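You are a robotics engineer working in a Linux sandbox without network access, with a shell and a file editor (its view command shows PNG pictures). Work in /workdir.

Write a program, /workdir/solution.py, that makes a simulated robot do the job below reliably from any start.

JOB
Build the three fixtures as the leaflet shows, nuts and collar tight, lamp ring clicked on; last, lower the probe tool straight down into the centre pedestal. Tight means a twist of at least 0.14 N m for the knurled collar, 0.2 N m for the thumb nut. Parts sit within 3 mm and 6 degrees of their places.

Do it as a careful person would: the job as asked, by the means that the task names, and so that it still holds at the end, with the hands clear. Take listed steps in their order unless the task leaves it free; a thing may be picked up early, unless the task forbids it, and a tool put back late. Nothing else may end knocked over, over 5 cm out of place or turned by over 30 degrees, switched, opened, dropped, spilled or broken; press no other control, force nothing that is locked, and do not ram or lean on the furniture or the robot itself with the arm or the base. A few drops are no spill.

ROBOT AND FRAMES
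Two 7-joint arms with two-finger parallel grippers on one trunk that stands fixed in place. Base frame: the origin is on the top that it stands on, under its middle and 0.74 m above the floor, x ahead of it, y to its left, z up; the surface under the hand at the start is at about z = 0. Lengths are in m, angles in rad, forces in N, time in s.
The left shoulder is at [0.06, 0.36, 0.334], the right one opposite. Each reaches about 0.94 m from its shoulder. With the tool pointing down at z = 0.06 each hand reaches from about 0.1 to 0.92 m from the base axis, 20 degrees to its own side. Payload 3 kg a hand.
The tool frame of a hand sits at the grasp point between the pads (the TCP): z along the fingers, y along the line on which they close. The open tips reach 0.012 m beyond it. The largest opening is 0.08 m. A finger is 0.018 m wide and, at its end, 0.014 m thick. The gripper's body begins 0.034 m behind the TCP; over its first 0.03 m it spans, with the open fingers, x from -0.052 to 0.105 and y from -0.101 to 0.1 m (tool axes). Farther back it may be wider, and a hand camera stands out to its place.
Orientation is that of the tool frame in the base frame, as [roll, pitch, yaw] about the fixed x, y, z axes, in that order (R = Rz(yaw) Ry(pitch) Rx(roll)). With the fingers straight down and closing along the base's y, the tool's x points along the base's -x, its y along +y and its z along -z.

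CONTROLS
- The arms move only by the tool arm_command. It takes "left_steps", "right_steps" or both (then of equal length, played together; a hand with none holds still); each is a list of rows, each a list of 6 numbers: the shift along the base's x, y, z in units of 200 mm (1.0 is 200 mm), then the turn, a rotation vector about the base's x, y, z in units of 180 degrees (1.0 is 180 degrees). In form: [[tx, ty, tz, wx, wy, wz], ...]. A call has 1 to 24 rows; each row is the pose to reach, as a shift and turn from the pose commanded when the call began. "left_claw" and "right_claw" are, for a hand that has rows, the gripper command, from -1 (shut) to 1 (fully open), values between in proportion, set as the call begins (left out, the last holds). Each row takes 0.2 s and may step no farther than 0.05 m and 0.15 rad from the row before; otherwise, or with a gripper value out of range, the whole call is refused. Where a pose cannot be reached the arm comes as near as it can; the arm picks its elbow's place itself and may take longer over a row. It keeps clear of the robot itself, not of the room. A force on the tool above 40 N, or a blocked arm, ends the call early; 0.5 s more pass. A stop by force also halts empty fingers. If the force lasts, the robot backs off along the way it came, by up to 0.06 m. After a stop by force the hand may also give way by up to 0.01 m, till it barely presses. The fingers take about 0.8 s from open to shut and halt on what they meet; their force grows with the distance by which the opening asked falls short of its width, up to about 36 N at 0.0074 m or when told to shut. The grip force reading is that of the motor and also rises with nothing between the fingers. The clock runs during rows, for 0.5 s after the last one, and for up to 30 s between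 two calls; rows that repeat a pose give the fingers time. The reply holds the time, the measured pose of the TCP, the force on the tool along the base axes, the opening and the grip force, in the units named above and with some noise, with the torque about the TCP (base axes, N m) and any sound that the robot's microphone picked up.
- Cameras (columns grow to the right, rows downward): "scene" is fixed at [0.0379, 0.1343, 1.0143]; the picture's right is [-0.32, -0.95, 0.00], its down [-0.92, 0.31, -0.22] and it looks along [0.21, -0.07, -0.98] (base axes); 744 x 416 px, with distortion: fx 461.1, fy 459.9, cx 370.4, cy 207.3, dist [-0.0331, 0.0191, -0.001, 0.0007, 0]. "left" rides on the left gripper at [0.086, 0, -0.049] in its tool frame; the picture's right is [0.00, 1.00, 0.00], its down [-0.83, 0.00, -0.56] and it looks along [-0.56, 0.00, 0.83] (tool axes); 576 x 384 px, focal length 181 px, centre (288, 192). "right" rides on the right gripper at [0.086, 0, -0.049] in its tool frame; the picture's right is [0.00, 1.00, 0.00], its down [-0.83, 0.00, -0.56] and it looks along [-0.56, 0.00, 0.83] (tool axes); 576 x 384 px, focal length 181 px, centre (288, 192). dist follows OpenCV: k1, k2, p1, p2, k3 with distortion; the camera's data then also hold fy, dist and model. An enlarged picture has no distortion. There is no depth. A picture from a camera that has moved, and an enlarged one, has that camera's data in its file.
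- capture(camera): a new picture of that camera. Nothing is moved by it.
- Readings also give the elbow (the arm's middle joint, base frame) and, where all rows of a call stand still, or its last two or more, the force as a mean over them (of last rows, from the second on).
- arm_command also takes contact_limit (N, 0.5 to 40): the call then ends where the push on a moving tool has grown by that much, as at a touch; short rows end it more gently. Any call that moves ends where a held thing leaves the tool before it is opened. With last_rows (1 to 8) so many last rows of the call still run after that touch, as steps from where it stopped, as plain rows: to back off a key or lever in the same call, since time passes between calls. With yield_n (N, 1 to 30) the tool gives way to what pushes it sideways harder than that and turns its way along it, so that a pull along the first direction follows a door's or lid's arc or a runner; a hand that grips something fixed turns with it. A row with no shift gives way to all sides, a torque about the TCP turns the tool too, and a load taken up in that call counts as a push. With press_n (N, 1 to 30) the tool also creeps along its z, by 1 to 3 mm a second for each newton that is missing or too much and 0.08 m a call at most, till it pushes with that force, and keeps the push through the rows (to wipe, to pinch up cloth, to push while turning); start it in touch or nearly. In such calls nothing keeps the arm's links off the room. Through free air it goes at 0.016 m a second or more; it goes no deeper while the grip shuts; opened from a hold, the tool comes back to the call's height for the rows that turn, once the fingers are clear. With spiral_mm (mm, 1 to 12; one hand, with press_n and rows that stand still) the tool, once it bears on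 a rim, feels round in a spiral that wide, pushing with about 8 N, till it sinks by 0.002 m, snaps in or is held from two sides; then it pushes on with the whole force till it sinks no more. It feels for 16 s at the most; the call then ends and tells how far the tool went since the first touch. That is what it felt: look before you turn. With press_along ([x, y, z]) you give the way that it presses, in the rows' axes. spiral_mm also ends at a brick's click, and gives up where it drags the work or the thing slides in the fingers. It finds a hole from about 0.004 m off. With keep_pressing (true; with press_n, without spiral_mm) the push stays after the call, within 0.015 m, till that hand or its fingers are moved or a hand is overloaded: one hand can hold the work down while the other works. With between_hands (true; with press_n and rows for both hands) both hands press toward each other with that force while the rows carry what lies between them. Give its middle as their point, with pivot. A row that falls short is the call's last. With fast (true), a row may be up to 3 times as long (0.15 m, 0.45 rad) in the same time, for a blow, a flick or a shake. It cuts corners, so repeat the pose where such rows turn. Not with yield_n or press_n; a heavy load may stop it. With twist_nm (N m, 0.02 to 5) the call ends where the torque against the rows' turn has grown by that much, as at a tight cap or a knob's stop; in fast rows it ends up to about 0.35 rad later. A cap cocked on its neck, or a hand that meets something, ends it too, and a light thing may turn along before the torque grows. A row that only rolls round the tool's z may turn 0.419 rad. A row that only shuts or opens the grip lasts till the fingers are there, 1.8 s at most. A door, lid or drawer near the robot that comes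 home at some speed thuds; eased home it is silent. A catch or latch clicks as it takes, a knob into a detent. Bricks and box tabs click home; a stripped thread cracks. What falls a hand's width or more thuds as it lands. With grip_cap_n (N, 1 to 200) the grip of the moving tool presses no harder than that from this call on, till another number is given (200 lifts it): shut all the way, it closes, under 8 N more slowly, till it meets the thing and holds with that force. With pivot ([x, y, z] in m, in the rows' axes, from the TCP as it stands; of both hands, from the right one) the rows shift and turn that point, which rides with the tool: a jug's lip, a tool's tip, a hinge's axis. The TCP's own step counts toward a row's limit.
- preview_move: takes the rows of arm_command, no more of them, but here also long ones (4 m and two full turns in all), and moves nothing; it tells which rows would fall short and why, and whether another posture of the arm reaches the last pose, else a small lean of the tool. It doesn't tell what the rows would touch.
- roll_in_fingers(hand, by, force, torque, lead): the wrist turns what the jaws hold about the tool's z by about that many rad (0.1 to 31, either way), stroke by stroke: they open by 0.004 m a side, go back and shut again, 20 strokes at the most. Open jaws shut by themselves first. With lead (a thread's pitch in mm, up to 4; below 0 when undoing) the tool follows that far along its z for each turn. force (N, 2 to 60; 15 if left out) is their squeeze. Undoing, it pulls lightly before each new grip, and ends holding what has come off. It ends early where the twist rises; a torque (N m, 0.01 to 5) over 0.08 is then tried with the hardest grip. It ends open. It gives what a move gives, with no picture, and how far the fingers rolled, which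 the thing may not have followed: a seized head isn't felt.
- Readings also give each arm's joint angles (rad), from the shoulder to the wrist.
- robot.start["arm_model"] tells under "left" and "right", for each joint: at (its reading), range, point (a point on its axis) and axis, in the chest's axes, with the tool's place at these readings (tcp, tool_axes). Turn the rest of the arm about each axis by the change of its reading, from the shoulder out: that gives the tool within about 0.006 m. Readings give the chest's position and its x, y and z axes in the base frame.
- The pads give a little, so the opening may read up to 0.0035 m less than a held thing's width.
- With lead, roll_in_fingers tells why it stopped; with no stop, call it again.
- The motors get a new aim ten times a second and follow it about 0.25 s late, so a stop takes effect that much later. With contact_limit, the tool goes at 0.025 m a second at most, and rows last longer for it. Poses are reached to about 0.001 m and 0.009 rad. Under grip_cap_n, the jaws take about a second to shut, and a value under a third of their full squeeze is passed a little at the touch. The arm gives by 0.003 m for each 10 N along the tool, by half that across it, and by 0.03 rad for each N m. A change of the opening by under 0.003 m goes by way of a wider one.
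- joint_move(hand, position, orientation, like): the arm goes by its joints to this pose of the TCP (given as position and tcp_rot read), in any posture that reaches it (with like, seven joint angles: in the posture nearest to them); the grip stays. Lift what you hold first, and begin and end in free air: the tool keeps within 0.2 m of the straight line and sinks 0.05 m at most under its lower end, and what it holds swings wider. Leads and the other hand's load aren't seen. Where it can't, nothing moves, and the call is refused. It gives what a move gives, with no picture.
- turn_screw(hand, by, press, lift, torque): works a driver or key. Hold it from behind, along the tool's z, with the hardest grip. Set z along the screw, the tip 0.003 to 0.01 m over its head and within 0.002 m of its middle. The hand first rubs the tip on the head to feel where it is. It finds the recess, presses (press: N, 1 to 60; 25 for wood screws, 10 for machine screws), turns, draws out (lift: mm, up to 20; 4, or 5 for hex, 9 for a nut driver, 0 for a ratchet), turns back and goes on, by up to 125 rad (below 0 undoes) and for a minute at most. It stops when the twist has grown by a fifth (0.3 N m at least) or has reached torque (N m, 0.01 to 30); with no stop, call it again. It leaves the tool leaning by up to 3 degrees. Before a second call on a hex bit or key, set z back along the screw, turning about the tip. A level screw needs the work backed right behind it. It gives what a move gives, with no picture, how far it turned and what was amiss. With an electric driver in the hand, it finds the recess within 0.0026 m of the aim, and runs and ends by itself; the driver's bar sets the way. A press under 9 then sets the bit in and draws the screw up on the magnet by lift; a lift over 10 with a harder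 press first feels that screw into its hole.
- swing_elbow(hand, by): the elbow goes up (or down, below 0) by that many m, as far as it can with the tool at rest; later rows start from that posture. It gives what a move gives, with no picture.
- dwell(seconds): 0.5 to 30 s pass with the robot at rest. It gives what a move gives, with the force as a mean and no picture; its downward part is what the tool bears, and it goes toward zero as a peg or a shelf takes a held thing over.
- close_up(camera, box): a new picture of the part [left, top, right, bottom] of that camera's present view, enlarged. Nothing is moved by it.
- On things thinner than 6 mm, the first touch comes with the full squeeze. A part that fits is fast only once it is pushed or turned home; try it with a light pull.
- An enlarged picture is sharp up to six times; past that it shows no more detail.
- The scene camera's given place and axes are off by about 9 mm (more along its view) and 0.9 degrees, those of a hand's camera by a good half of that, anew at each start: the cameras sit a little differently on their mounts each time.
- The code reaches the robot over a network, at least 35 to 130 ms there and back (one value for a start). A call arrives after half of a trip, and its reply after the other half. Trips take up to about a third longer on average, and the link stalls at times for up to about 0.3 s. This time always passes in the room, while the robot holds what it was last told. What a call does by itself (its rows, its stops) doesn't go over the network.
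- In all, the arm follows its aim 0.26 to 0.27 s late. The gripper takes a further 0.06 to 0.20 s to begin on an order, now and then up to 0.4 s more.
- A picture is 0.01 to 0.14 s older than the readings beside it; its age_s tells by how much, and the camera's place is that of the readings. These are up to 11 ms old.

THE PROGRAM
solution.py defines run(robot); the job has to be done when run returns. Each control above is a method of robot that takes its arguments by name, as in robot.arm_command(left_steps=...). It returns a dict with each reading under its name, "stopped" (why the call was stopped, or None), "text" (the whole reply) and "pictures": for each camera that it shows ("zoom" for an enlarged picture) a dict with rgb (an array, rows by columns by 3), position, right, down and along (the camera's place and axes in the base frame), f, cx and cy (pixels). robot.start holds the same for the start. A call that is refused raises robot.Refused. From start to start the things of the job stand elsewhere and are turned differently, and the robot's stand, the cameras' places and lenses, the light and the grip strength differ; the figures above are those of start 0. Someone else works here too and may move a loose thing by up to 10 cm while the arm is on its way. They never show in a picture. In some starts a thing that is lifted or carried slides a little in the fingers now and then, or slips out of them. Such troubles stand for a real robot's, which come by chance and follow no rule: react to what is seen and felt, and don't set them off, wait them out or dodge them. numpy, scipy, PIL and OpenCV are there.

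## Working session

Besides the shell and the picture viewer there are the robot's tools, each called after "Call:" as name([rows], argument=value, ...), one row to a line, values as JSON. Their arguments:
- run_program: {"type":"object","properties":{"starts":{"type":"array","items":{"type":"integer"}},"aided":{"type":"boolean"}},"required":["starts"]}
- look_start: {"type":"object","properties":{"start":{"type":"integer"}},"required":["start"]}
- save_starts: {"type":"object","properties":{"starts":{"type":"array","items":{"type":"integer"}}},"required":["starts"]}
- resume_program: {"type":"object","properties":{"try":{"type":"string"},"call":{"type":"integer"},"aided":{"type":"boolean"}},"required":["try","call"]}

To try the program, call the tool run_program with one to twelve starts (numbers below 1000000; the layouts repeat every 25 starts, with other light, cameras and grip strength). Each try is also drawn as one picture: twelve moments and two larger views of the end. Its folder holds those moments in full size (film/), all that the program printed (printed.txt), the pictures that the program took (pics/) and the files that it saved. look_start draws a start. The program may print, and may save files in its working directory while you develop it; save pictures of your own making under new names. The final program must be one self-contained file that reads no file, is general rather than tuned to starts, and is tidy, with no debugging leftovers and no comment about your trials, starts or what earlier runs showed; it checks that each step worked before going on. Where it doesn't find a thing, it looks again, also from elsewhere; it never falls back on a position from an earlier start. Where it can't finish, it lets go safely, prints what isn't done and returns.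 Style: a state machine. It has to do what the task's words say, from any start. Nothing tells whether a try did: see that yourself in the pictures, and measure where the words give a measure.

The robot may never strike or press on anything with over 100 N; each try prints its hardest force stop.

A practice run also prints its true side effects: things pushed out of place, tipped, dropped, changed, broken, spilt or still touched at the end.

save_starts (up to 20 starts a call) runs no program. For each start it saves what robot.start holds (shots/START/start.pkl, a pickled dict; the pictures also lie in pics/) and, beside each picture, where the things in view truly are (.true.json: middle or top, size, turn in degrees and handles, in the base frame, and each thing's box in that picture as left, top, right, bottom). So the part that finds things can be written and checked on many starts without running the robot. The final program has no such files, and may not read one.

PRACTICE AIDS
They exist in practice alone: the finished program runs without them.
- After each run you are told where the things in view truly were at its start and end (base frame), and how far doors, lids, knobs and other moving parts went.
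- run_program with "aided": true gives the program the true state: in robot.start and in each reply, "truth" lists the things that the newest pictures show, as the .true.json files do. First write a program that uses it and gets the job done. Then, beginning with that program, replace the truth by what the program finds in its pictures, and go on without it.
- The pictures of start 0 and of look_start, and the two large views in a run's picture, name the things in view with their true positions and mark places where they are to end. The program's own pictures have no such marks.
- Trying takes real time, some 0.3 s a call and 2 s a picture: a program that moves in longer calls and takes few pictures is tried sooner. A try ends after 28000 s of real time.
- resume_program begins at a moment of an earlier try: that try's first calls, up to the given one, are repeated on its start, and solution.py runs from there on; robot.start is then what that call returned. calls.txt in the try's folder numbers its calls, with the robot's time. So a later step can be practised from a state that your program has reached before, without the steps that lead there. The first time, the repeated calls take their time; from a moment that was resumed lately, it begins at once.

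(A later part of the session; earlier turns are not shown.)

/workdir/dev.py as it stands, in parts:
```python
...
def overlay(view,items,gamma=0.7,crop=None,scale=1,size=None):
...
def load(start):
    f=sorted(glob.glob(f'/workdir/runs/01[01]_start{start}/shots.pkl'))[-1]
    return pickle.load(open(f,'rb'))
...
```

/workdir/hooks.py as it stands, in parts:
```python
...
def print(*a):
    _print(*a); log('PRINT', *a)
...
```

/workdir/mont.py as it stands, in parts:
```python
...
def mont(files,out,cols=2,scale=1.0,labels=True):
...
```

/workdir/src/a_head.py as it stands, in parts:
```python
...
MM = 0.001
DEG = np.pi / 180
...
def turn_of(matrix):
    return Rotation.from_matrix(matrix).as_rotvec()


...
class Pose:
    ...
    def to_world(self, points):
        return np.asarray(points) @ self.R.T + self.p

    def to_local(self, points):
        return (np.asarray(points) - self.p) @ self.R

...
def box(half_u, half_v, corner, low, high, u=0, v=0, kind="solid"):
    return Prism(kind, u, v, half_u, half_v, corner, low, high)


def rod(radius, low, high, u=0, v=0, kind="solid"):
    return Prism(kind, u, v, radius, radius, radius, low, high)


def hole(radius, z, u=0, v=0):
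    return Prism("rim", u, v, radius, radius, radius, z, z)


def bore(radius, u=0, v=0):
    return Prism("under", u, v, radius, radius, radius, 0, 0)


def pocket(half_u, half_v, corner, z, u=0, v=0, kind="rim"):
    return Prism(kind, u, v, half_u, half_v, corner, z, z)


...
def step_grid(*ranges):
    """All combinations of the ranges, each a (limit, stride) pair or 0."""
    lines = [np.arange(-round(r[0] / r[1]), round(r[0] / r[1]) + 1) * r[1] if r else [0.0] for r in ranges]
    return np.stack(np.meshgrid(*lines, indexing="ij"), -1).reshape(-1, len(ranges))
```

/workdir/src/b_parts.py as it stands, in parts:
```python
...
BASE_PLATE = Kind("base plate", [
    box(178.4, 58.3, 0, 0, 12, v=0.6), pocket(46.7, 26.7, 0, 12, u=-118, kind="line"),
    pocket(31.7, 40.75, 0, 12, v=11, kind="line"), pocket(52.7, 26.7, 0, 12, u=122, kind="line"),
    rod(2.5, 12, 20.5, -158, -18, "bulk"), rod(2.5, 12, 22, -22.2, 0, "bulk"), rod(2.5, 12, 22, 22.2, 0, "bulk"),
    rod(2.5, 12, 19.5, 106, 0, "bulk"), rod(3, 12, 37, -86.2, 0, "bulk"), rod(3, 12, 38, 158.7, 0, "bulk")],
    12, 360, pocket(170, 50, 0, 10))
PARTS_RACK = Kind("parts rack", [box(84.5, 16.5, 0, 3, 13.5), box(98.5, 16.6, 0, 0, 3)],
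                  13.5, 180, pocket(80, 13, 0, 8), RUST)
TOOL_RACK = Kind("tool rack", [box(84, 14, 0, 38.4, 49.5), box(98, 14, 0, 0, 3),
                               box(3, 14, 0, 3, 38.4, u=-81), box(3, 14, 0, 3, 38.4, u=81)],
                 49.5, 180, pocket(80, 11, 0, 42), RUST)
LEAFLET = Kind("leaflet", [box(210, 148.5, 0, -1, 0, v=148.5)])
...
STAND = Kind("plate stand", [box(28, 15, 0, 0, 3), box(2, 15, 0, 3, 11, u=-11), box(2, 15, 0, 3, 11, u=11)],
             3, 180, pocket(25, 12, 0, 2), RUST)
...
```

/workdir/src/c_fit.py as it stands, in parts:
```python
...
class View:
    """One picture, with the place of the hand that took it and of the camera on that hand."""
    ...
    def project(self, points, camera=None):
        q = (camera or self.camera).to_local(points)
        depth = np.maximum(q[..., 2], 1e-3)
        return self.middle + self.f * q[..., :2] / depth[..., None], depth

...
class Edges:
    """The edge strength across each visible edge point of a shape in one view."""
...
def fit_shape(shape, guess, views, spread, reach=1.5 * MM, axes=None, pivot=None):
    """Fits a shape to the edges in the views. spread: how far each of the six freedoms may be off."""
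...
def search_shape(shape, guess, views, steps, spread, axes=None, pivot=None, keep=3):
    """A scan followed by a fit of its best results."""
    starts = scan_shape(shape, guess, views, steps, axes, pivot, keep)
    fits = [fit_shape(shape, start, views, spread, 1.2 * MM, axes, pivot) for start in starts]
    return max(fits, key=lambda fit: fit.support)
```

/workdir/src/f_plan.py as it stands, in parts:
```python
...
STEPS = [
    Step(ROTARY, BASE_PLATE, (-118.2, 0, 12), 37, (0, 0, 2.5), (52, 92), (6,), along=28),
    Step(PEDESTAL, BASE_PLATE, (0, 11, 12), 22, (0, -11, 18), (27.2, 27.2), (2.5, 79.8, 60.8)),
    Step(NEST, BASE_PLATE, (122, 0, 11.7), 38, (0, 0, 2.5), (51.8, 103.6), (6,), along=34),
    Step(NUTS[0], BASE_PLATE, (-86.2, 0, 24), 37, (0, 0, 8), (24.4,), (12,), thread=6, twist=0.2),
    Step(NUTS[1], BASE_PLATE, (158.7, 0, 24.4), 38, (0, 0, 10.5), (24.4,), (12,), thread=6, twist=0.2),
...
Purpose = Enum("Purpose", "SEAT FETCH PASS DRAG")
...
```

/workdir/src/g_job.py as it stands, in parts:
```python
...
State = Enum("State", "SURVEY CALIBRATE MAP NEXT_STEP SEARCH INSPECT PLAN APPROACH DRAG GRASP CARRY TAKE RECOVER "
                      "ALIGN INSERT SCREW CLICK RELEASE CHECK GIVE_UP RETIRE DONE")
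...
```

Call:
run_program(starts=[3,4])

```text
start 3: the program ran to its end; ended at 1882 s after 866 calls; force stops 0; side effects: none; picture: runs/032_start3/film.png
truly, at the start (base frame, m): rotary base middle [0.136, 0.098, 0.009], turned -124.0 degrees; steel plate middle [0.323, 0.257, 0.004], turned -94.0 degrees; chrome barrel middle [0.405, 0.288, 0.022], turned -90.0 degrees; blue ring middle [0.234, 0.194, 0.005], turned -59.0 degrees; brass core middle [0.405, 0.246, 0.02], turned -90.0 degrees; trial key tool middle [0.405, -0.325, 0.056], turned -90.0 degrees; pedestal block middle [0.318, -0.467, 0.02], turned -74.0 degrees; green cell middle [0.422, 0.374, 0.013], turned -102.0 degrees; spring contact middle [0.405, 0.204, 0.024], turned -90.0 degrees; pedestal barrel middle [0.405, 0.162, 0.035], turned -90.0 degrees; trial probe tool middle [0.405, -0.269, 0.047], turned -90.0 degrees; nest base middle [0.249, -0.306, 0.006], turned -98.0 degrees; reader housing middle [0.337, -0.328, 0.007], turned -101.0 degrees; trial stylus tool middle [0.405, -0.381, 0.047], turned -90.0 degrees; knurled collar middle [0.226, 0.26, 0.007], turned -88.0 degrees; lamp ring middle [0.297, 0.406, 0.005], turned -109.0 degrees
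truly, at the end (base frame, m): rotary base middle [0.31, 0.068, 0.021], turned -90.0 degrees; steel plate middle [0.309, 0.082, 0.027], turned -90.0 degrees; chrome barrel middle [0.309, 0.082, 0.034], turned -90.0 degrees; blue ring middle [0.309, 0.082, 0.034], turned -60.0 degrees; brass core middle [0.309, 0.082, 0.045], turned -88.0 degrees; trial key tool middle [0.31, 0.082, 0.07], turned -90.0 degrees; pedestal block middle [0.321, -0.05, 0.032], turned -90.0 degrees; green cell middle [0.346, -0.05, 0.031], turned -103.0 degrees; spring contact middle [0.31, -0.05, 0.042], turned -90.0 degrees; pedestal barrel middle [0.31, -0.05, 0.063], turned -91.0 degrees; trial probe tool middle [0.309, -0.049, 0.094], turned -90.0 degrees; nest base middle [0.31, -0.172, 0.018], turned -90.0 degrees; reader housing middle [0.309, -0.155, 0.028], turned -90.0 degrees; trial stylus tool middle [0.314, -0.171, 0.057], turned -91.0 degrees; knurled collar middle [0.31, -0.05, 0.053], turned -58.0 degrees; lamp ring middle [0.31, -0.05, 0.092], turned -154.0 degrees
second thumb nut: it is not where it was
solution.py:2002: UserWarning: Gimbal lock detected. Setting third angle to zero since it is not possible to uniquely determine all angles.
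  if pose and not self.travel(giver, pose * given.pose): break

start 4: the program ran to its end; ended at 1771 s after 871 calls; force stops 0; side effects: none; picture: runs/032_start4/film.png
truly, at the start (base frame, m): rotary base middle [0.119, 0.115, 0.009], turned -112.0 degrees; steel plate middle [0.268, 0.174, 0.003], turned -99.0 degrees; chrome barrel middle [0.405, 0.288, 0.022], turned -90.0 degrees; blue ring middle [0.209, 0.294, 0.005], turned -80.0 degrees; brass core middle [0.405, 0.246, 0.02], turned -90.0 degrees; trial key tool middle [0.405, -0.325, 0.056], turned -90.0 degrees; pedestal block middle [0.249, -0.383, 0.02], turned -83.0 degrees; green cell middle [0.44, 0.406, 0.013], turned -119.0 degrees; spring contact middle [0.405, 0.204, 0.024], turned -90.0 degrees; pedestal barrel middle [0.405, 0.162, 0.035], turned -90.0 degrees; trial probe tool middle [0.405, -0.269, 0.047], turned -90.0 degrees; nest base middle [0.215, -0.254, 0.006], turned -66.0 degrees; reader housing middle [0.329, -0.321, 0.007], turned -92.0 degrees; trial stylus tool middle [0.405, -0.381, 0.047], turned -90.0 degrees; knurled collar middle [0.325, 0.305, 0.007], turned -64.0 degrees; thumb nut middle [0.457, 0.351, 0.009], turned -102.0 degrees
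truly, at the end (base frame, m): rotary base middle [0.31, 0.068, 0.021], turned -90.0 degrees; steel plate middle [0.31, 0.082, 0.027], turned -90.0 degrees; chrome barrel middle [0.31, 0.082, 0.034], turned -90.0 degrees; blue ring middle [0.31, 0.082, 0.034], turned -3.0 degrees; brass core middle [0.31, 0.082, 0.045], turned -91.0 degrees; trial key tool middle [0.31, 0.082, 0.07], turned -90.0 degrees; pedestal block middle [0.321, -0.05, 0.032], turned -90.0 degrees; green cell middle [0.346, -0.05, 0.031], turned -118.0 degrees; spring contact middle [0.31, -0.05, 0.042], turned -90.0 degrees; pedestal barrel middle [0.31, -0.05, 0.063], turned -89.0 degrees; trial probe tool middle [0.31, -0.051, 0.094], turned -90.0 degrees; nest base middle [0.31, -0.172, 0.018], turned -90.0 degrees; reader housing middle [0.309, -0.156, 0.028], turned -90.0 degrees; trial stylus tool middle [0.314, -0.173, 0.057], turned -90.0 degrees; knurled collar middle [0.31, -0.05, 0.053], turned -65.0 degrees; lamp ring middle [0.31, -0.05, 0.092], turned -85.0 degrees
```

View /workdir/runs/032_start3/film.png

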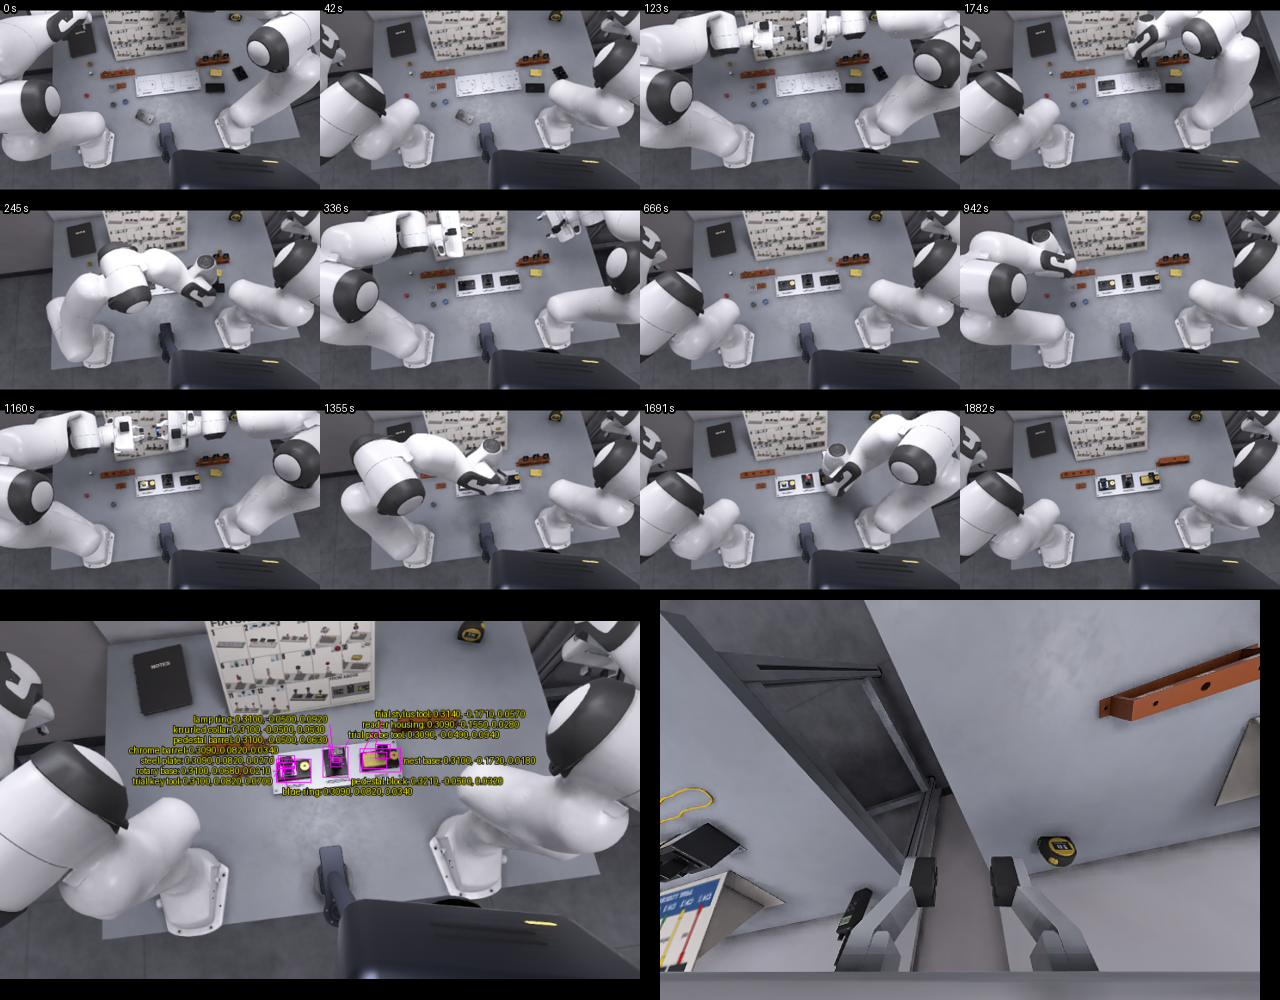

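```bash
cd /workdir && ls runs/032_start3/show_* runs/032_start4/show_* | xargs -n1 basename | sort | uniq -c; cat dev.py lq lg mont.py
```

```text
      2 show_blue_ring.pkl
      2 show_brass_core.pkl
      2 show_chrome_barrel.pkl
      2 show_first_thumb_nut.pkl
      2 show_green_cell.pkl
      2 show_key_tool.pkl
      2 show_knurled_collar.pkl
      2 show_lamp_ring.pkl
      2 show_nest_base.pkl
      2 show_pedestal_barrel.pkl
      2 show_pedestal_block.pkl
      2 show_probe_tool.pkl
      2 show_reader_housing.pkl
      2 show_rotary_base.pkl
      2 show_spring_contact.pkl
      2 show_steel_plate.pkl
      2 show_stylus_tool.pkl
import os; os.environ["OMP_NUM_THREADS"]=os.environ["OPENBLAS_NUM_THREADS"]="1"
"""helpers for offline work"""
import pickle,glob,os
from PIL import Image
from mont import mont
_src=''.join(open(f).read() for f in sorted(glob.glob('/workdir/src/[a-y]_*.py')))
exec(compile(_src,'solution_src','exec'))
np.set_printoptions(precision=2,suppress=True,linewidth=200)
def overlay(view,items,gamma=0.7,crop=None,scale=1,size=None):
    im=(255*(view.smooth/255)**gamma).astype(np.uint8)
    if scale!=1: im=cv2.resize(im,None,fx=scale,fy=scale,interpolation=cv2.INTER_CUBIC)
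    allp=[]
    for shape,pose in items:
        e=Edges(shape,pose,view,0.6*MM,np.clip(shape_size(shape)/25,0.6*MM,3*MM))
        if not len(e.points): continue
        e.match(0.4*MM); ok=(np.abs(e.errors(pose))<np.maximum(0.45*MM,1.1*e.scale))&(e.weight>0.25)
        allp.append(e.pixels)
        for p,o in zip(e.pixels,ok):
            cv2.circle(im,tuple(int(round(x*16)) for x in (p+.5)*scale-.5),12,(0,255,0) if o else (255,0,255),-1,cv2.LINE_AA,4)
    I=Image.fromarray(im)
    if crop and allp:
        a=np.vstack(allp)*scale; lo=a.min(0)-crop; hi=a.max(0)+crop
        I=I.crop((int(max(lo[0],0)),int(max(lo[1],0)),int(min(hi[0],I.width)),int(min(hi[1],I.height))))
    if size:
        k=min(size[0]/I.width,size[1]/I.height); I=I.resize((int(I.width*k),int(I.height*k)),Image.LANCZOS)
    return I.rotate(180)
def show(P): return '(%.1f %.1f %.1f yaw %.1f tilt %.1f)'%(*(P.p*1000),P.yaw/DEG,P.tilt/DEG)
import json
def load(start):
    f=sorted(glob.glob(f'/workdir/runs/01[01]_start{start}/shots.pkl'))[-1]
    return pickle.load(open(f,'rb'))
class FakeArm(Arm):
    def __init__(s,S,h):
        s.hand=h; s.side=1 if h=='left' else -1; s.mount=CAMERA; s.S=[x for x in S if x['hand']==h]
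        for x in s.S:
            seen=given_camera(x['pic'])*CAMERA.inv()
            x['shot']=Shot(x['pic'],Pose(x['read'] if 'read' in x else seen.p-x['bias'],seen.R),x['opening'])
        s.shots=[x['shot'] for x in s.S if x['tag'] in('full','cal')]; s.match_readings()
    def views(s,tag): return [s.view(x['shot']) for x in s.S if x['tag']==tag]
def arms(st):
    S=load(st); A={h:FakeArm(S,h) for h in HANDS}
    f=f'/workdir/cache/mounts{st}.pkl'
    if os.path.exists(f):
        M=pickle.load(open(f,'rb'))
        for h in HANDS: A[h].mount=Pose(*M[h])
    return A
def truth(start):
    T={}
    for f in glob.glob(f'/workdir/shots/{start}/pics/*.true.json'):
        for t in json.load(open(f))['things']: T[t['name']+(('L' if t['centre'][1]>0 else 'R') if 'nut' in t['name'] else '')]=t
    return T
#!/bin/bash
# lq dir [from-pattern] [n] : compact log from the first line that matches
W=${W:-210} ./lg $1 | grep -vE "FIT.*sup (0.[89]|1)" | sed -E 's/grip \([^)]*\) //; s/stop row [0-9]+: //; s/([0-9]\.[0-9]{2})[0-9]{5,}/\1/g; s/the force on the tool passed its limit at 40 N.*/40N!/' | sed -n "/${2:-S}/,\$p" | head -${3:-40}
#!/bin/bash
# compact log of the newest (or given) try
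d=${1:-$(ls -d runs/*_start* | tail -1)}; grep -E "^S[0-9]+ #[0-9]+ (APPROACH|RELEASE|SEARCH|GIVE|DRAG|INSPECT)|^  \*|FIT|slid|PRINT|Trace|Error|File|preview [lr]" $d/log.txt | sed -E "s/'//g; s/contact_limit/cl/; s/ T\[[^]]*\]//; s/ q\[[^]]*\]//; s/ real [0-9]+//" | grep -vE "cl: 6. -> [^|]*\] *$" | cut -c1-${W:-260}
import sys
from PIL import Image, ImageDraw
def mont(files,out,cols=2,scale=1.0,labels=True):
    ims=[Image.open(f).convert('RGB') if isinstance(f,str) else f for f in files]
    ims=[i.resize((int(i.width*scale),int(i.height*scale)),Image.LANCZOS) for i in ims]
    w=max(i.width for i in ims);h=max(i.height for i in ims)
    rows=(len(ims)+cols-1)//cols
    M=Image.new('RGB',(w*cols,h*rows))
    for k,i in enumerate(ims):
        M.paste(i,((k%cols)*w,(k//cols)*h))
        if labels and isinstance(files[k],str): ImageDraw.Draw(M).text(((k%cols)*w+3,(k//cols)*h+3),files[k].split('/')[-1] if 'shots' not in files[k] else files[k],fill=(255,255,0))
    M.save(out)
if __name__=='__main__':
    mont(sys.argv[4:],sys.argv[1],int(sys.argv[2]),float(sys.argv[3]))
```

```bash
cd /workdir && cat t7.py | head -30; cat > ld.py <<'EOF'
from dev import *
import io
_KINDS = {k.name: k for k in [BASE_PLATE, LEAFLET, PARTS_RACK, TOOL_RACK, STAND] + [s.part for s in STEPS]}
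class _U(pickle.Unpickler):
    def persistent_load(s, i):
        return _KINDS[i[1]] if i[0] == 'kind' else None if i[0] == 'link' else State[i[1]] if i[0] == 'state' else Purpose[i[1]] if i[0] == 'purpose' else globals()[i[1]]
def ldp(f): return _U(open(f,'rb')).load()
def ldfit(f):
    kind, guess, pose, vs = ldp(f); views=[]
    for d in vs:
        v=View.__new__(View); v.__dict__.update(d); v.smooth=v.smooth.astype(np.float32); views.append(v)
    return kind, guess, pose, views
EOF
cat > s1.py <<'EOF'
from ld import *
import sys
ims=[]
for name in sys.argv[2:]:
    kind,guess,pose,views=ldfit(f'runs/{sys.argv[1]}/show_{name}.pkl')
    row=[]
    for v in views:
        px=v.project(guess.to_world(kind.skin))[0]; lo=px.min(0)-25; hi=px.max(0)+25
        im=Image.fromarray((255*(v.smooth/255)**0.6).astype(np.uint8)).crop((*lo.astype(int),*hi.astype(int)))
        k=min(330/im.width,260/im.height); row.append(im.resize((int(im.width*k),int(im.height*k)),Image.LANCZOS).rotate(180))
    ims+=row+[Image.new('RGB',(10,10))]*(4-len(row))
mont(ims,'v/a.png',4)
EOF
python3 s1.py 032_start3 rotary_base nest_base pedestal_block reader_housing steel_plate
```

```text
from t4 import *
job=job_of(3); L,R=job.arms
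for x,z in ((0.36,0.3),(0.42,0.32),(0.46,0.34)):
  for tilt in (45,67,90):
    for head in (0,25):
        out=''
        for roll in range(-180,180,45):
            pose=Pose((x,0,z),turn(UP*-head*DEG*-1)@turn([-tilt*DEG,0,0])@turn(UP*roll*DEG))
            r=L.posture([pose*Pose(UP*0.07),pose])
            out+=' %4d:'%roll+(' -- ' if r is None else '%.2f'%np.minimum(np.array(r)-L.chain.low,L.chain.high-np.array(r)).min())
            if r is not None and roll==0: q=r[1]
        print(x,z,tilt,head,out,q)
```

View /workdir/v/a.png

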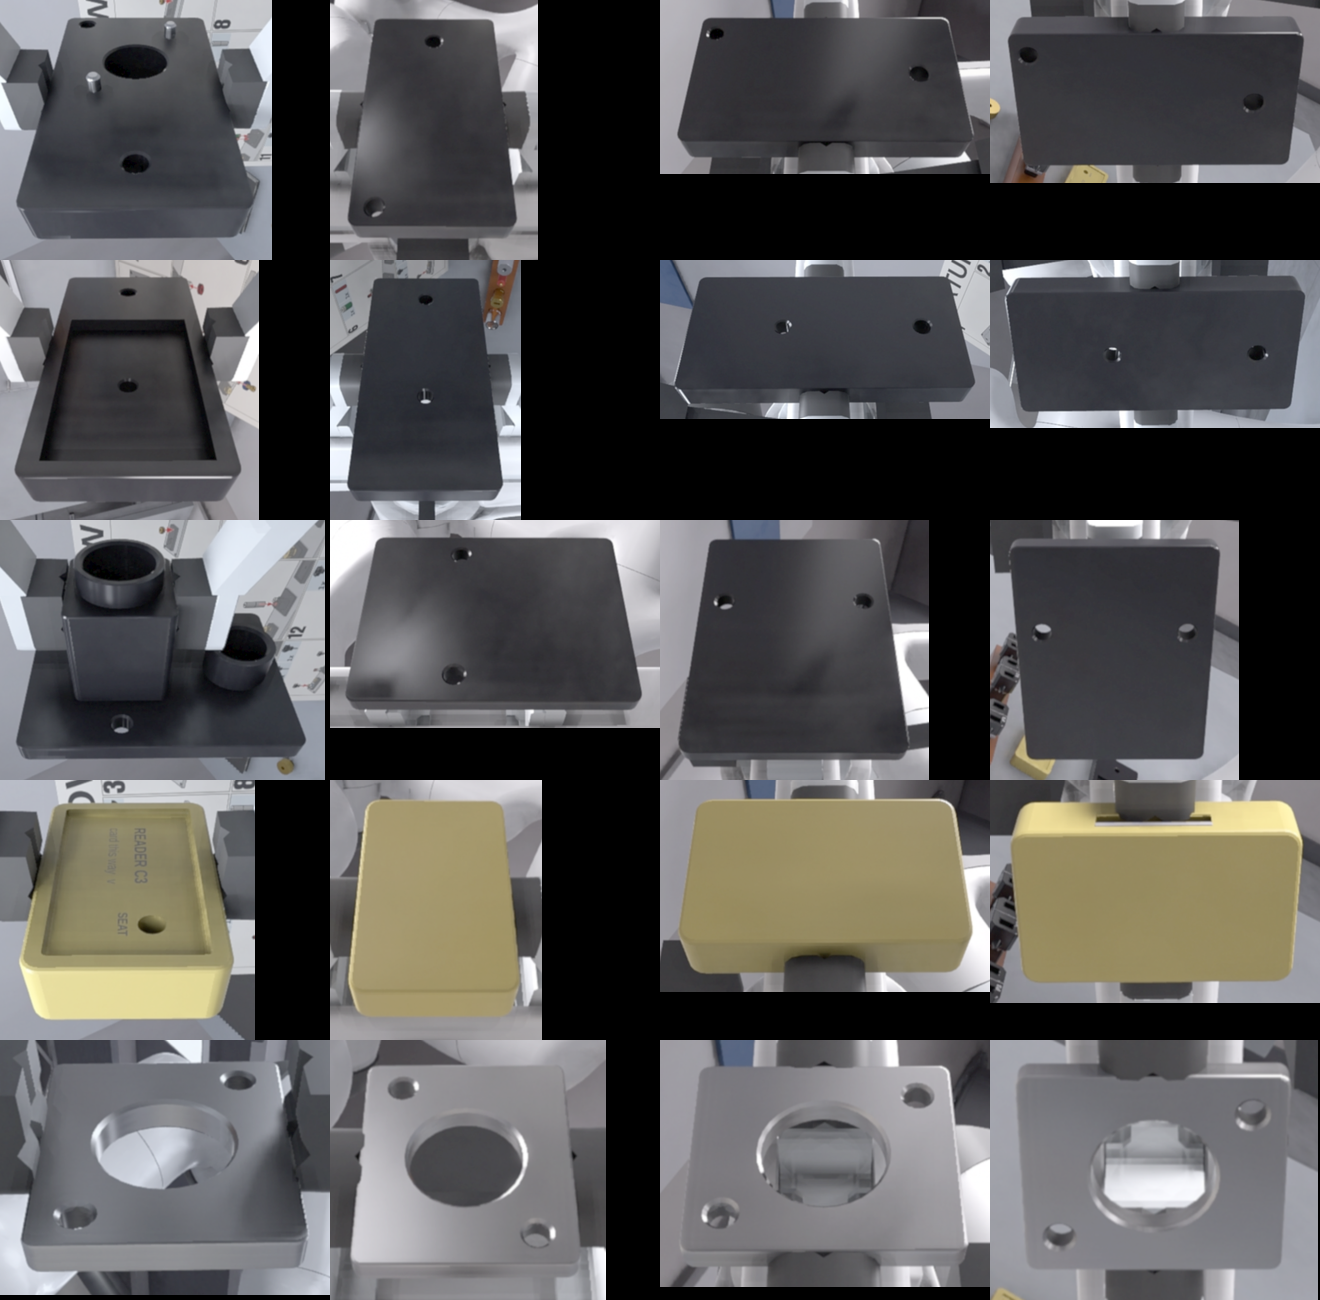

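```bash
cd /workdir && python3 s1.py 032_start3 first_thumb_nut chrome_barrel brass_core blue_ring spring_contact; cp v/a.png v/b.png; python3 s1.py 032_start3 green_cell pedestal_barrel knurled_collar lamp_ring probe_tool
```

```text
(no output)
```

View /workdir/v/b.png

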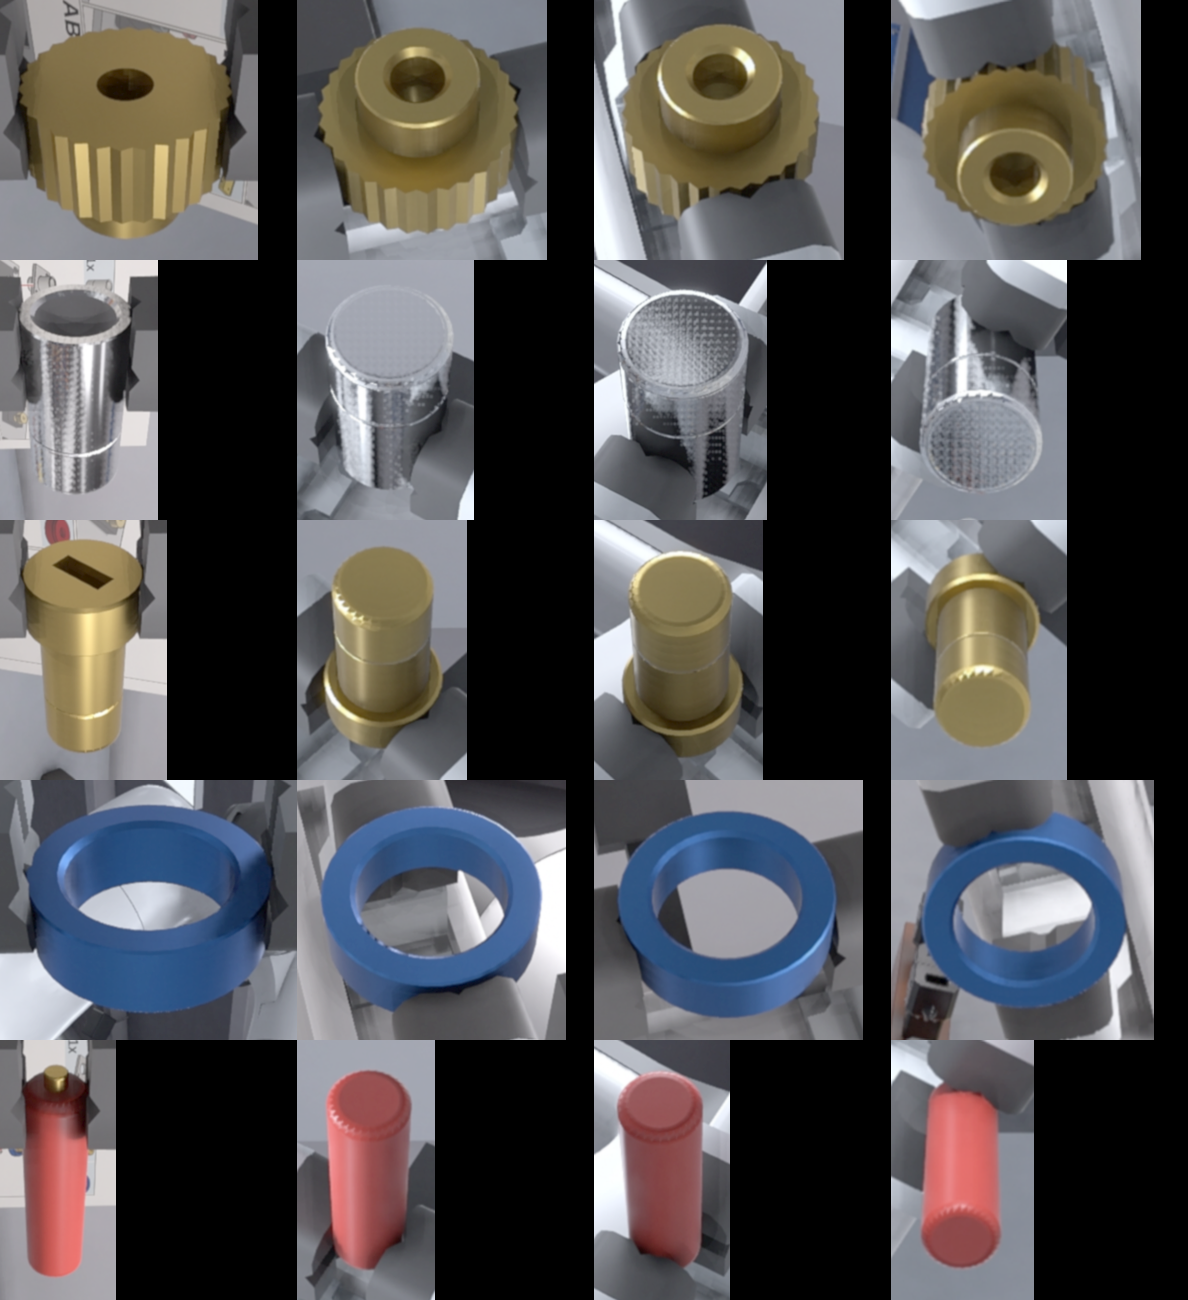

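View /workdir/v/a.png

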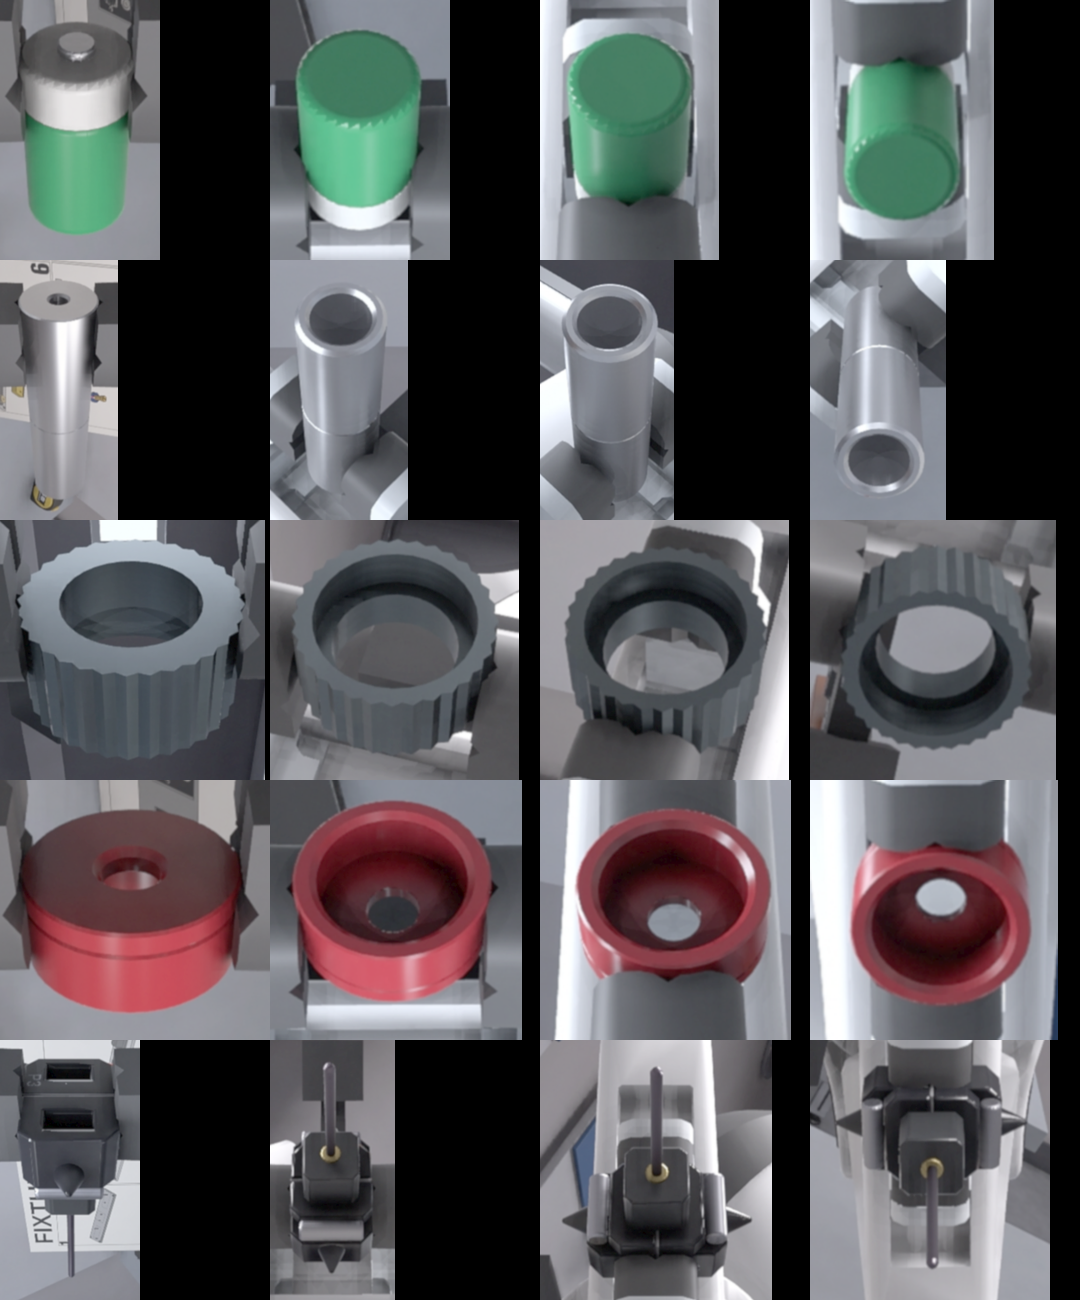

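```bash
cd /workdir && cat > s2.py <<'EOF'
from ld import *
import sys
M={
'lamp_ring':(lambda r,lo,hi,h,b: [rod(r,lo,hi),hole(h,10),bore(b)],dict(r=11.3,lo=0.2,hi=9.8,h=3.1,b=9.0)),
'knurled_collar':(lambda r,lo,hi,h,b: [rod(r,lo,hi),hole(h,13),bore(b)],dict(r=13.6,lo=0,hi=13,h=8.75,b=11.2)),
'chrome_barrel':(lambda r,lo,hi,h,b: [rod(r,lo,hi),hole(h,36),bore(b)],dict(r=9.9,lo=.8,hi=35.7,h=7.15,b=8.9)),
'spring_contact':(lambda r,lo,hi,h,t,b: [rod(r,lo,hi),rod(h,37,t),bore(b)],dict(r=5.4,lo=1,hi=36.5,h=1.7,t=40,b=4.2)),
'green_cell':(lambda r,lo,hi,h,t,b,band: [rod(r,lo,band),rod(r,band,hi),rod(h,23.6,t),bore(b)],dict(r=7.05,lo=.6,hi=23.4,h=2.15,t=25,b=6.3,band=17.5)),
'pedestal_barrel':(lambda r,lo,hi,h,b: [rod(r,lo,hi),hole(h,62),bore(b)],dict(r=8.5,lo=.6,hi=62,h=2.5,b=6)),
'brass_core':(lambda r,lo,R,m,b: [rod(R,m,30.8),pocket(1.75,4.5,0,30.8),rod(r,lo,m),bore(b)],dict(r=6.8,lo=.8,R=8.9,m=23.7,b=5.8)),
'first_thumb_nut':(lambda r,m,R,h,b: [rod(R,m,16.9),hole(h,16.9),rod(r,0,m),bore(b)],dict(r=7.4,m=7,R=12.2,h=3.25,b=4)),
'blue_ring':(lambda r,lo,hi,h: [rod(r,lo,hi),hole(h,9),bore(h)],dict(r=14.9,lo=0,hi=9,h=10.95)),
'steel_plate':(lambda a,b,lo,hi,h,s: [box(a,b,2,lo,hi),hole(h,5),hole(s,5,-16,12),hole(s,5,16,-12),bore(h),bore(s,-16,12),bore(s,16,-12)],dict(a=21.8,b=18.9,lo=0,hi=4.9,h=10.7,s=2.75)),
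'nest_base':(lambda a,b,lo,hi,h,s: [box(a,b,3,lo,hi),pocket(31.4,20.45,0,hi,u=-16),hole(3,8.6,-16),hole(3.55,hi,36.5),bore(h,-16),bore(s,36.5)],dict(a=51.8,b=25.9,lo=0,hi=12.6,h=3,s=3.55)),
'rotary_base':(lambda lo,hi,h,s: [box(46,26,3,lo,hi),hole(10.3,12,-14),hole(3.7,12,32),hole(2.8,12,-40,-18),rod(1.9,12,16.3,-30,12),rod(1.9,12,16.3,2,-12),bore(h,32),bore(s,-40,-18)],dict(lo=0,hi=12,h=3.7,s=3.3)),
}
for name in sys.argv[1:]:
    f,P=M[name]; sets=[]
    for run in ('032_start3','032_start4'):
        kind,guess,_,views=ldfit(f'runs/{run}/show_{name}.pkl')
        for v in views[1:]: v.blockers=v.blockers+views[0].blockers
        sp=[2*MM]*3+[.03]*2+[.03*bool(kind.period)]
        common=search_shape(f(**P),guess,views,step_grid((3*MM,MM),(3*MM,MM),(3*MM,MM),0,0,0),sp).pose
        print(name,run,'common',guess.to_local(common.p)*1000,turn_of(guess.R.T@common.R)/DEG)
        sets+=[[v,common,common] for v in views]
    def score(shape):
        s=0
        for v,c,p in sets:
            e=Edges(shape,p,v,0.2*MM,0.6*MM)
            if len(e.points):
                st=e.strength[:,len(e.offsets)//2]; s+=sum(np.mean((st/(st+.15))[e.owners==k])*np.sqrt((e.owners==k).sum()) for k in set(e.owners))
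        return s
    for it in range(3):
        for s in sets: s[2]=fit_shape(f(**P),s[1],[s[0]],[.3*MM]*3+[.005]*2+[.005*bool(kind.period)],1*MM).pose
        for k in P:
            c=P[k]+np.arange(-4,5)*(0.3,0.15,0.08)[it]; P[k]=round(float(c[np.argmax([score(f(**(P|{k:x}))) for x in c])]),2)
    print(name,P)
    mont([overlay(v,[(f(**P),p)],crop=20,size=(330,260)) for v,c,p in sets[:4]],f'v/m_{name}.png',4)
EOF
(python3 s2.py lamp_ring knurled_collar chrome_barrel spring_contact green_cell pedestal_barrel > /tmp/a.txt 2>&1 &  python3 s2.py brass_core first_thumb_nut blue_ring steel_plate nest_base rotary_base > /tmp/b.txt 2>&1; wait); cat /tmp/a.txt /tmp/b.txt; python3 mont.py v/a.png 1 1 v/m_lamp_ring.png v/m_chrome_barrel.png v/m_spring_contact.png v/m_green_cell.png v/m_steel_plate.png
```

```text
lamp_ring 032_start3 common [ 1.03  0.04 -0.3 ] [ 0.33 -1.21 -0.1 ]
lamp_ring 032_start4 common [ 0.28 -0.76 -0.34] [-0.02  0.07 -0.01]
lamp_ring {'r': 11.3, 'lo': 0.2, 'hi': 9.2, 'h': 3.17, 'b': 9.6}
knurled_collar 032_start3 common [ 0.21  0.45 -0.09] [ 0.12 -0.44 -0.02]
knurled_collar 032_start4 common [-0.89 -0.73 -0.21] [ 0.24 -0.89  0.07]
knurled_collar {'r': 13.68, 'lo': 0.0, 'hi': 13.0, 'h': 8.83, 'b': 11.2}
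chrome_barrel 032_start3 common [0.62 0.89 0.3 ] [0.14 0.   0.09]
chrome_barrel 032_start4 common [ 0.91  0.37 -0.32] [-0.11 -0.    0.05]
chrome_barrel {'r': 9.9, 'lo': 1.18, 'hi': 35.32, 'h': 8.21, 'b': 8.98}
spring_contact 032_start3 common [ 0.04  0.55 -0.37] [ 0.56 -0.    0.32]
spring_contact 032_start4 common [ 0.08 -0.37 -0.2 ] [-0.35 -0.    0.04]
spring_contact {'r': 5.4, 'lo': 0.93, 'hi': 36.65, 'h': 1.77, 't': 40.08, 'b': 4.8}
green_cell 032_start3 common [-0.04  0.18  0.12] [-0.11  0.44  0.04]
green_cell 032_start4 common [-0.71 -0.4   0.42] [-0.11  0.42 -0.07]
green_cell {'r': 7.13, 'lo': 0.54, 'hi': 23.25, 'h': 2.06, 't': 24.7, 'b': 6.67, 'band': 17.5}
pedestal_barrel 032_start3 common [0.5  0.56 0.79] [0.17 0.   0.12]
pedestal_barrel 032_start4 common [ 0.2  -0.16  0.32] [ 0.23 -0.    0.31]
pedestal_barrel {'r': 8.58, 'lo': -0.01, 'hi': 61.62, 'h': 2.35, 'b': 5.85}
brass_core 032_start3 common [0.53 0.53 0.04] [0.19 0.27 0.67]
brass_core 032_start4 common [ 0.28  0.06 -0.08] [-0.19 -0.19 -0.  ]
brass_core {'r': 6.88, 'lo': 1.03, 'R': 8.9, 'm': 23.55, 'b': 6.18}
first_thumb_nut 032_start3 common [ 0.16 -0.12 -0.31] [ 0.25 -0.93 -0.12]
first_thumb_nut 032_start4 common [-0.27 -0.1   0.2 ] [ 0.1  -0.37  0.01]
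first_thumb_nut {'r': 7.48, 'm': 6.92, 'R': 12.2, 'h': 3.25, 'b': 4.23}
blue_ring 032_start3 common [-0.22  0.29  0.47] [-0.32  1.2  -0.07]
blue_ring 032_start4 common [ 0.2  -0.16 -0.04] [ 0.35 -1.3  -0.05]
blue_ring {'r': 14.9, 'lo': 0.15, 'hi': 8.93, 'h': 11.02}
steel_plate 032_start3 common [ 0.03 -0.08  0.54] [ 0.15 -0.91  0.3 ]
steel_plate 032_start4 common [-0.34  0.07 -0.04] [-0.09 -0.48 -0.15]
steel_plate {'a': 21.8, 'b': 18.82, 'lo': 0.15, 'hi': 4.9, 'h': 10.92, 's': 2.83}
nest_base 032_start3 common [0.31 0.28 0.73] [-0.11 -0.2   0.1 ]
nest_base 032_start4 common [ 0.21 -0.14  0.98] [ 0.21 -0.16 -0.26]
nest_base {'a': 51.57, 'b': 25.68, 'lo': 0.15, 'hi': 12.37, 'h': 3.45, 's': 3.25}
rotary_base 032_start3 common [0.6  0.08 0.63] [-0.03 -0.33  0.04]
rotary_base 032_start4 common [0.86 0.22 0.63] [-0.47 -0.08 -0.06]
rotary_base {'lo': 0.24, 'hi': 11.47, 'h': 3.17, 's': 2.86}
```

View /workdir/v/a.png

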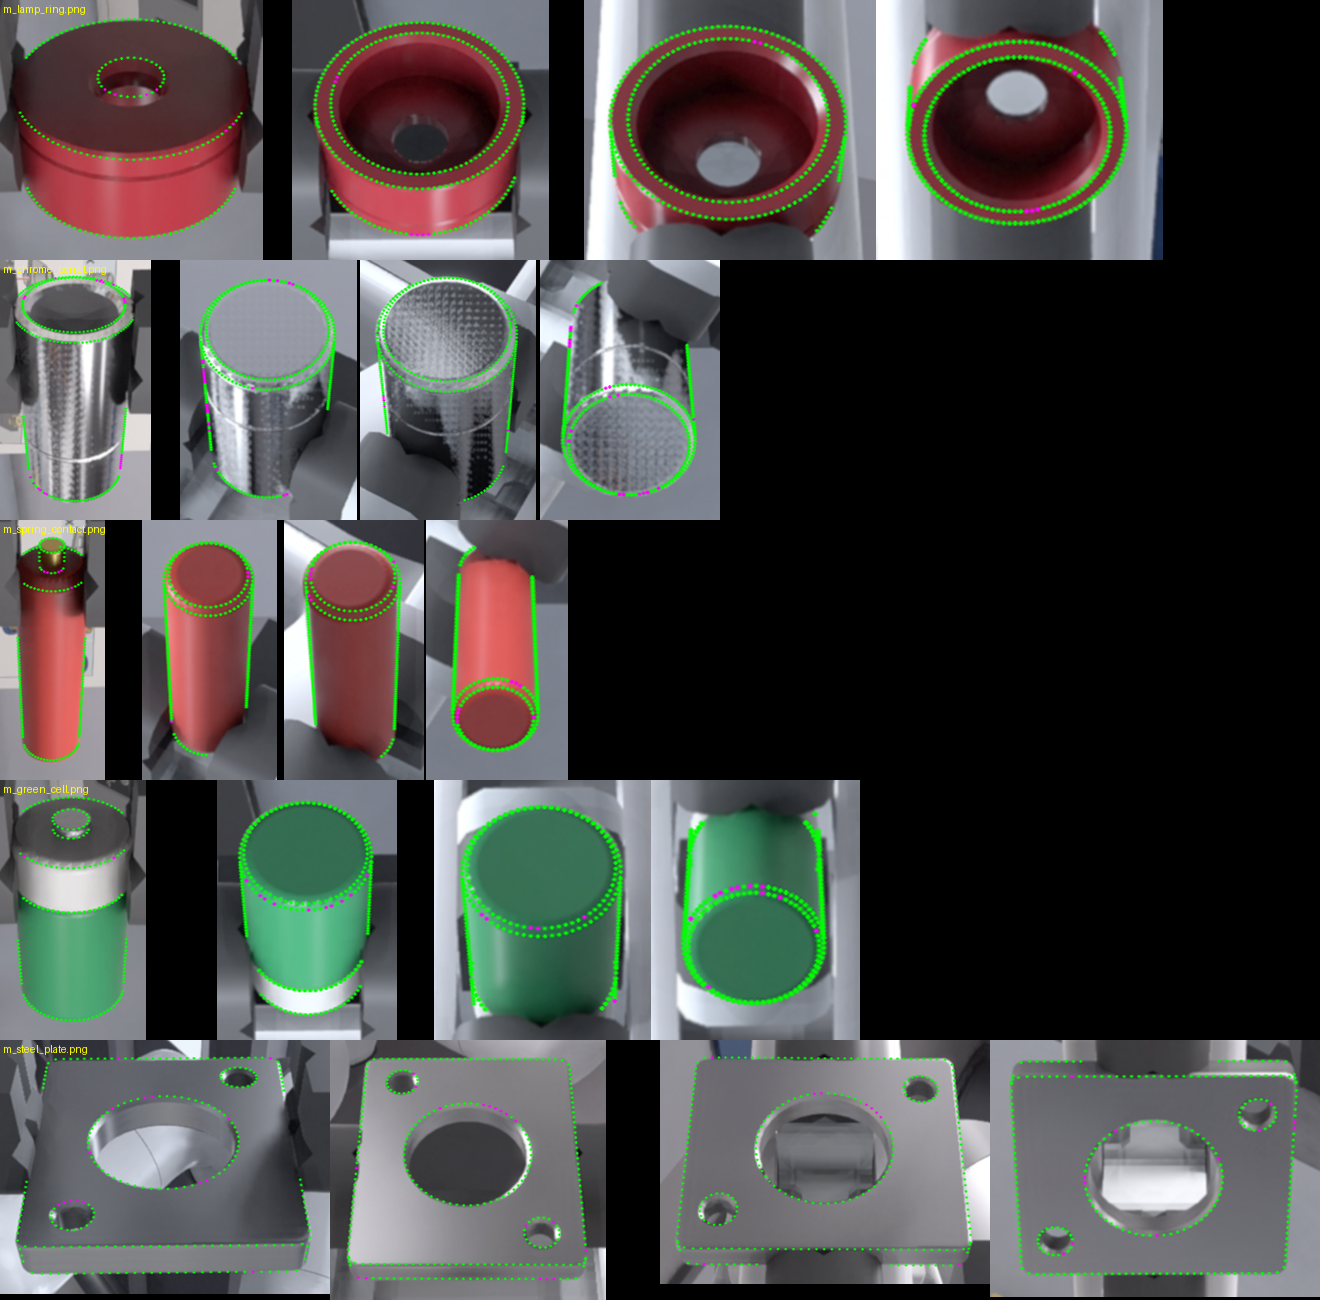

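```bash
cd /workdir && cat > s3.py <<'EOF'
from ld import *
for name,f,lo,hi in (('chrome_barrel',lambda g:[rod(9.9,1.1,g),rod(9.9,g,35.3)],6,20),('pedestal_barrel',lambda g:[rod(8.55,0,g),rod(8.55,g,61.7)],15,45)):
  for run in ('032_start3','032_start4'):
    kind,guess,_,views=ldfit(f'runs/{run}/show_{name}.pkl')
    for v in views[1:]: v.blockers=v.blockers+views[0].blockers
    p=search_shape(kind.shape,guess,views,step_grid((3*MM,MM),(3*MM,MM),(3*MM,MM),0,0,0),[2*MM]*3+[.03]*2+[0]).pose
    out=[]
    for v in views:
        sc=[]
        for g in np.arange(lo,hi,.2):
            e=Edges(f(g),p,v,.2*MM,.6*MM); m=np.abs(e.points[:,2]-g*MM)<1e-6
            sc.append(e.strength[m,len(e.offsets)//2-1:len(e.offsets)//2+2].mean() if m.any() else 0)
        out.append((round(lo+.2*np.argmax(sc),1),round(float(max(sc)),2)))
    print(name,out)
EOF
python3 s3.py; python3 - <<'EOF'
from PIL import Image
import glob
f=sorted(glob.glob('/workdir/runs/032_start3/film/*'));print(f[-3:])
Image.open(f[-1]).resize((1488,832),Image.LANCZOS).save('/workdir/v/a.png')
EOF
```

```text
chrome_barrel [(np.float64(10.2), 0.27), (np.float64(12.2), 0.28), (np.float64(12.8), 0.33), (np.float64(12.4), 0.33)]
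chrome_barrel [(np.float64(11.8), 0.26), (np.float64(11.8), 0.26), (np.float64(13.2), 0.3), (np.float64(12.6), 0.35)]
pedestal_barrel [(np.float64(31.2), 0.1), (np.float64(32.4), 0.25), (np.float64(33.2), 0.23), (np.float64(31.6), 0.24)]
pedestal_barrel [(np.float64(30.4), 0.07), (np.float64(32.4), 0.25), (np.float64(32.2), 0.24), (np.float64(31.2), 0.26)]
['/workdir/runs/032_start3/film/09_1355s.png', '/workdir/runs/032_start3/film/10_1691s.png', '/workdir/runs/032_start3/film/11_1882s.png']
```

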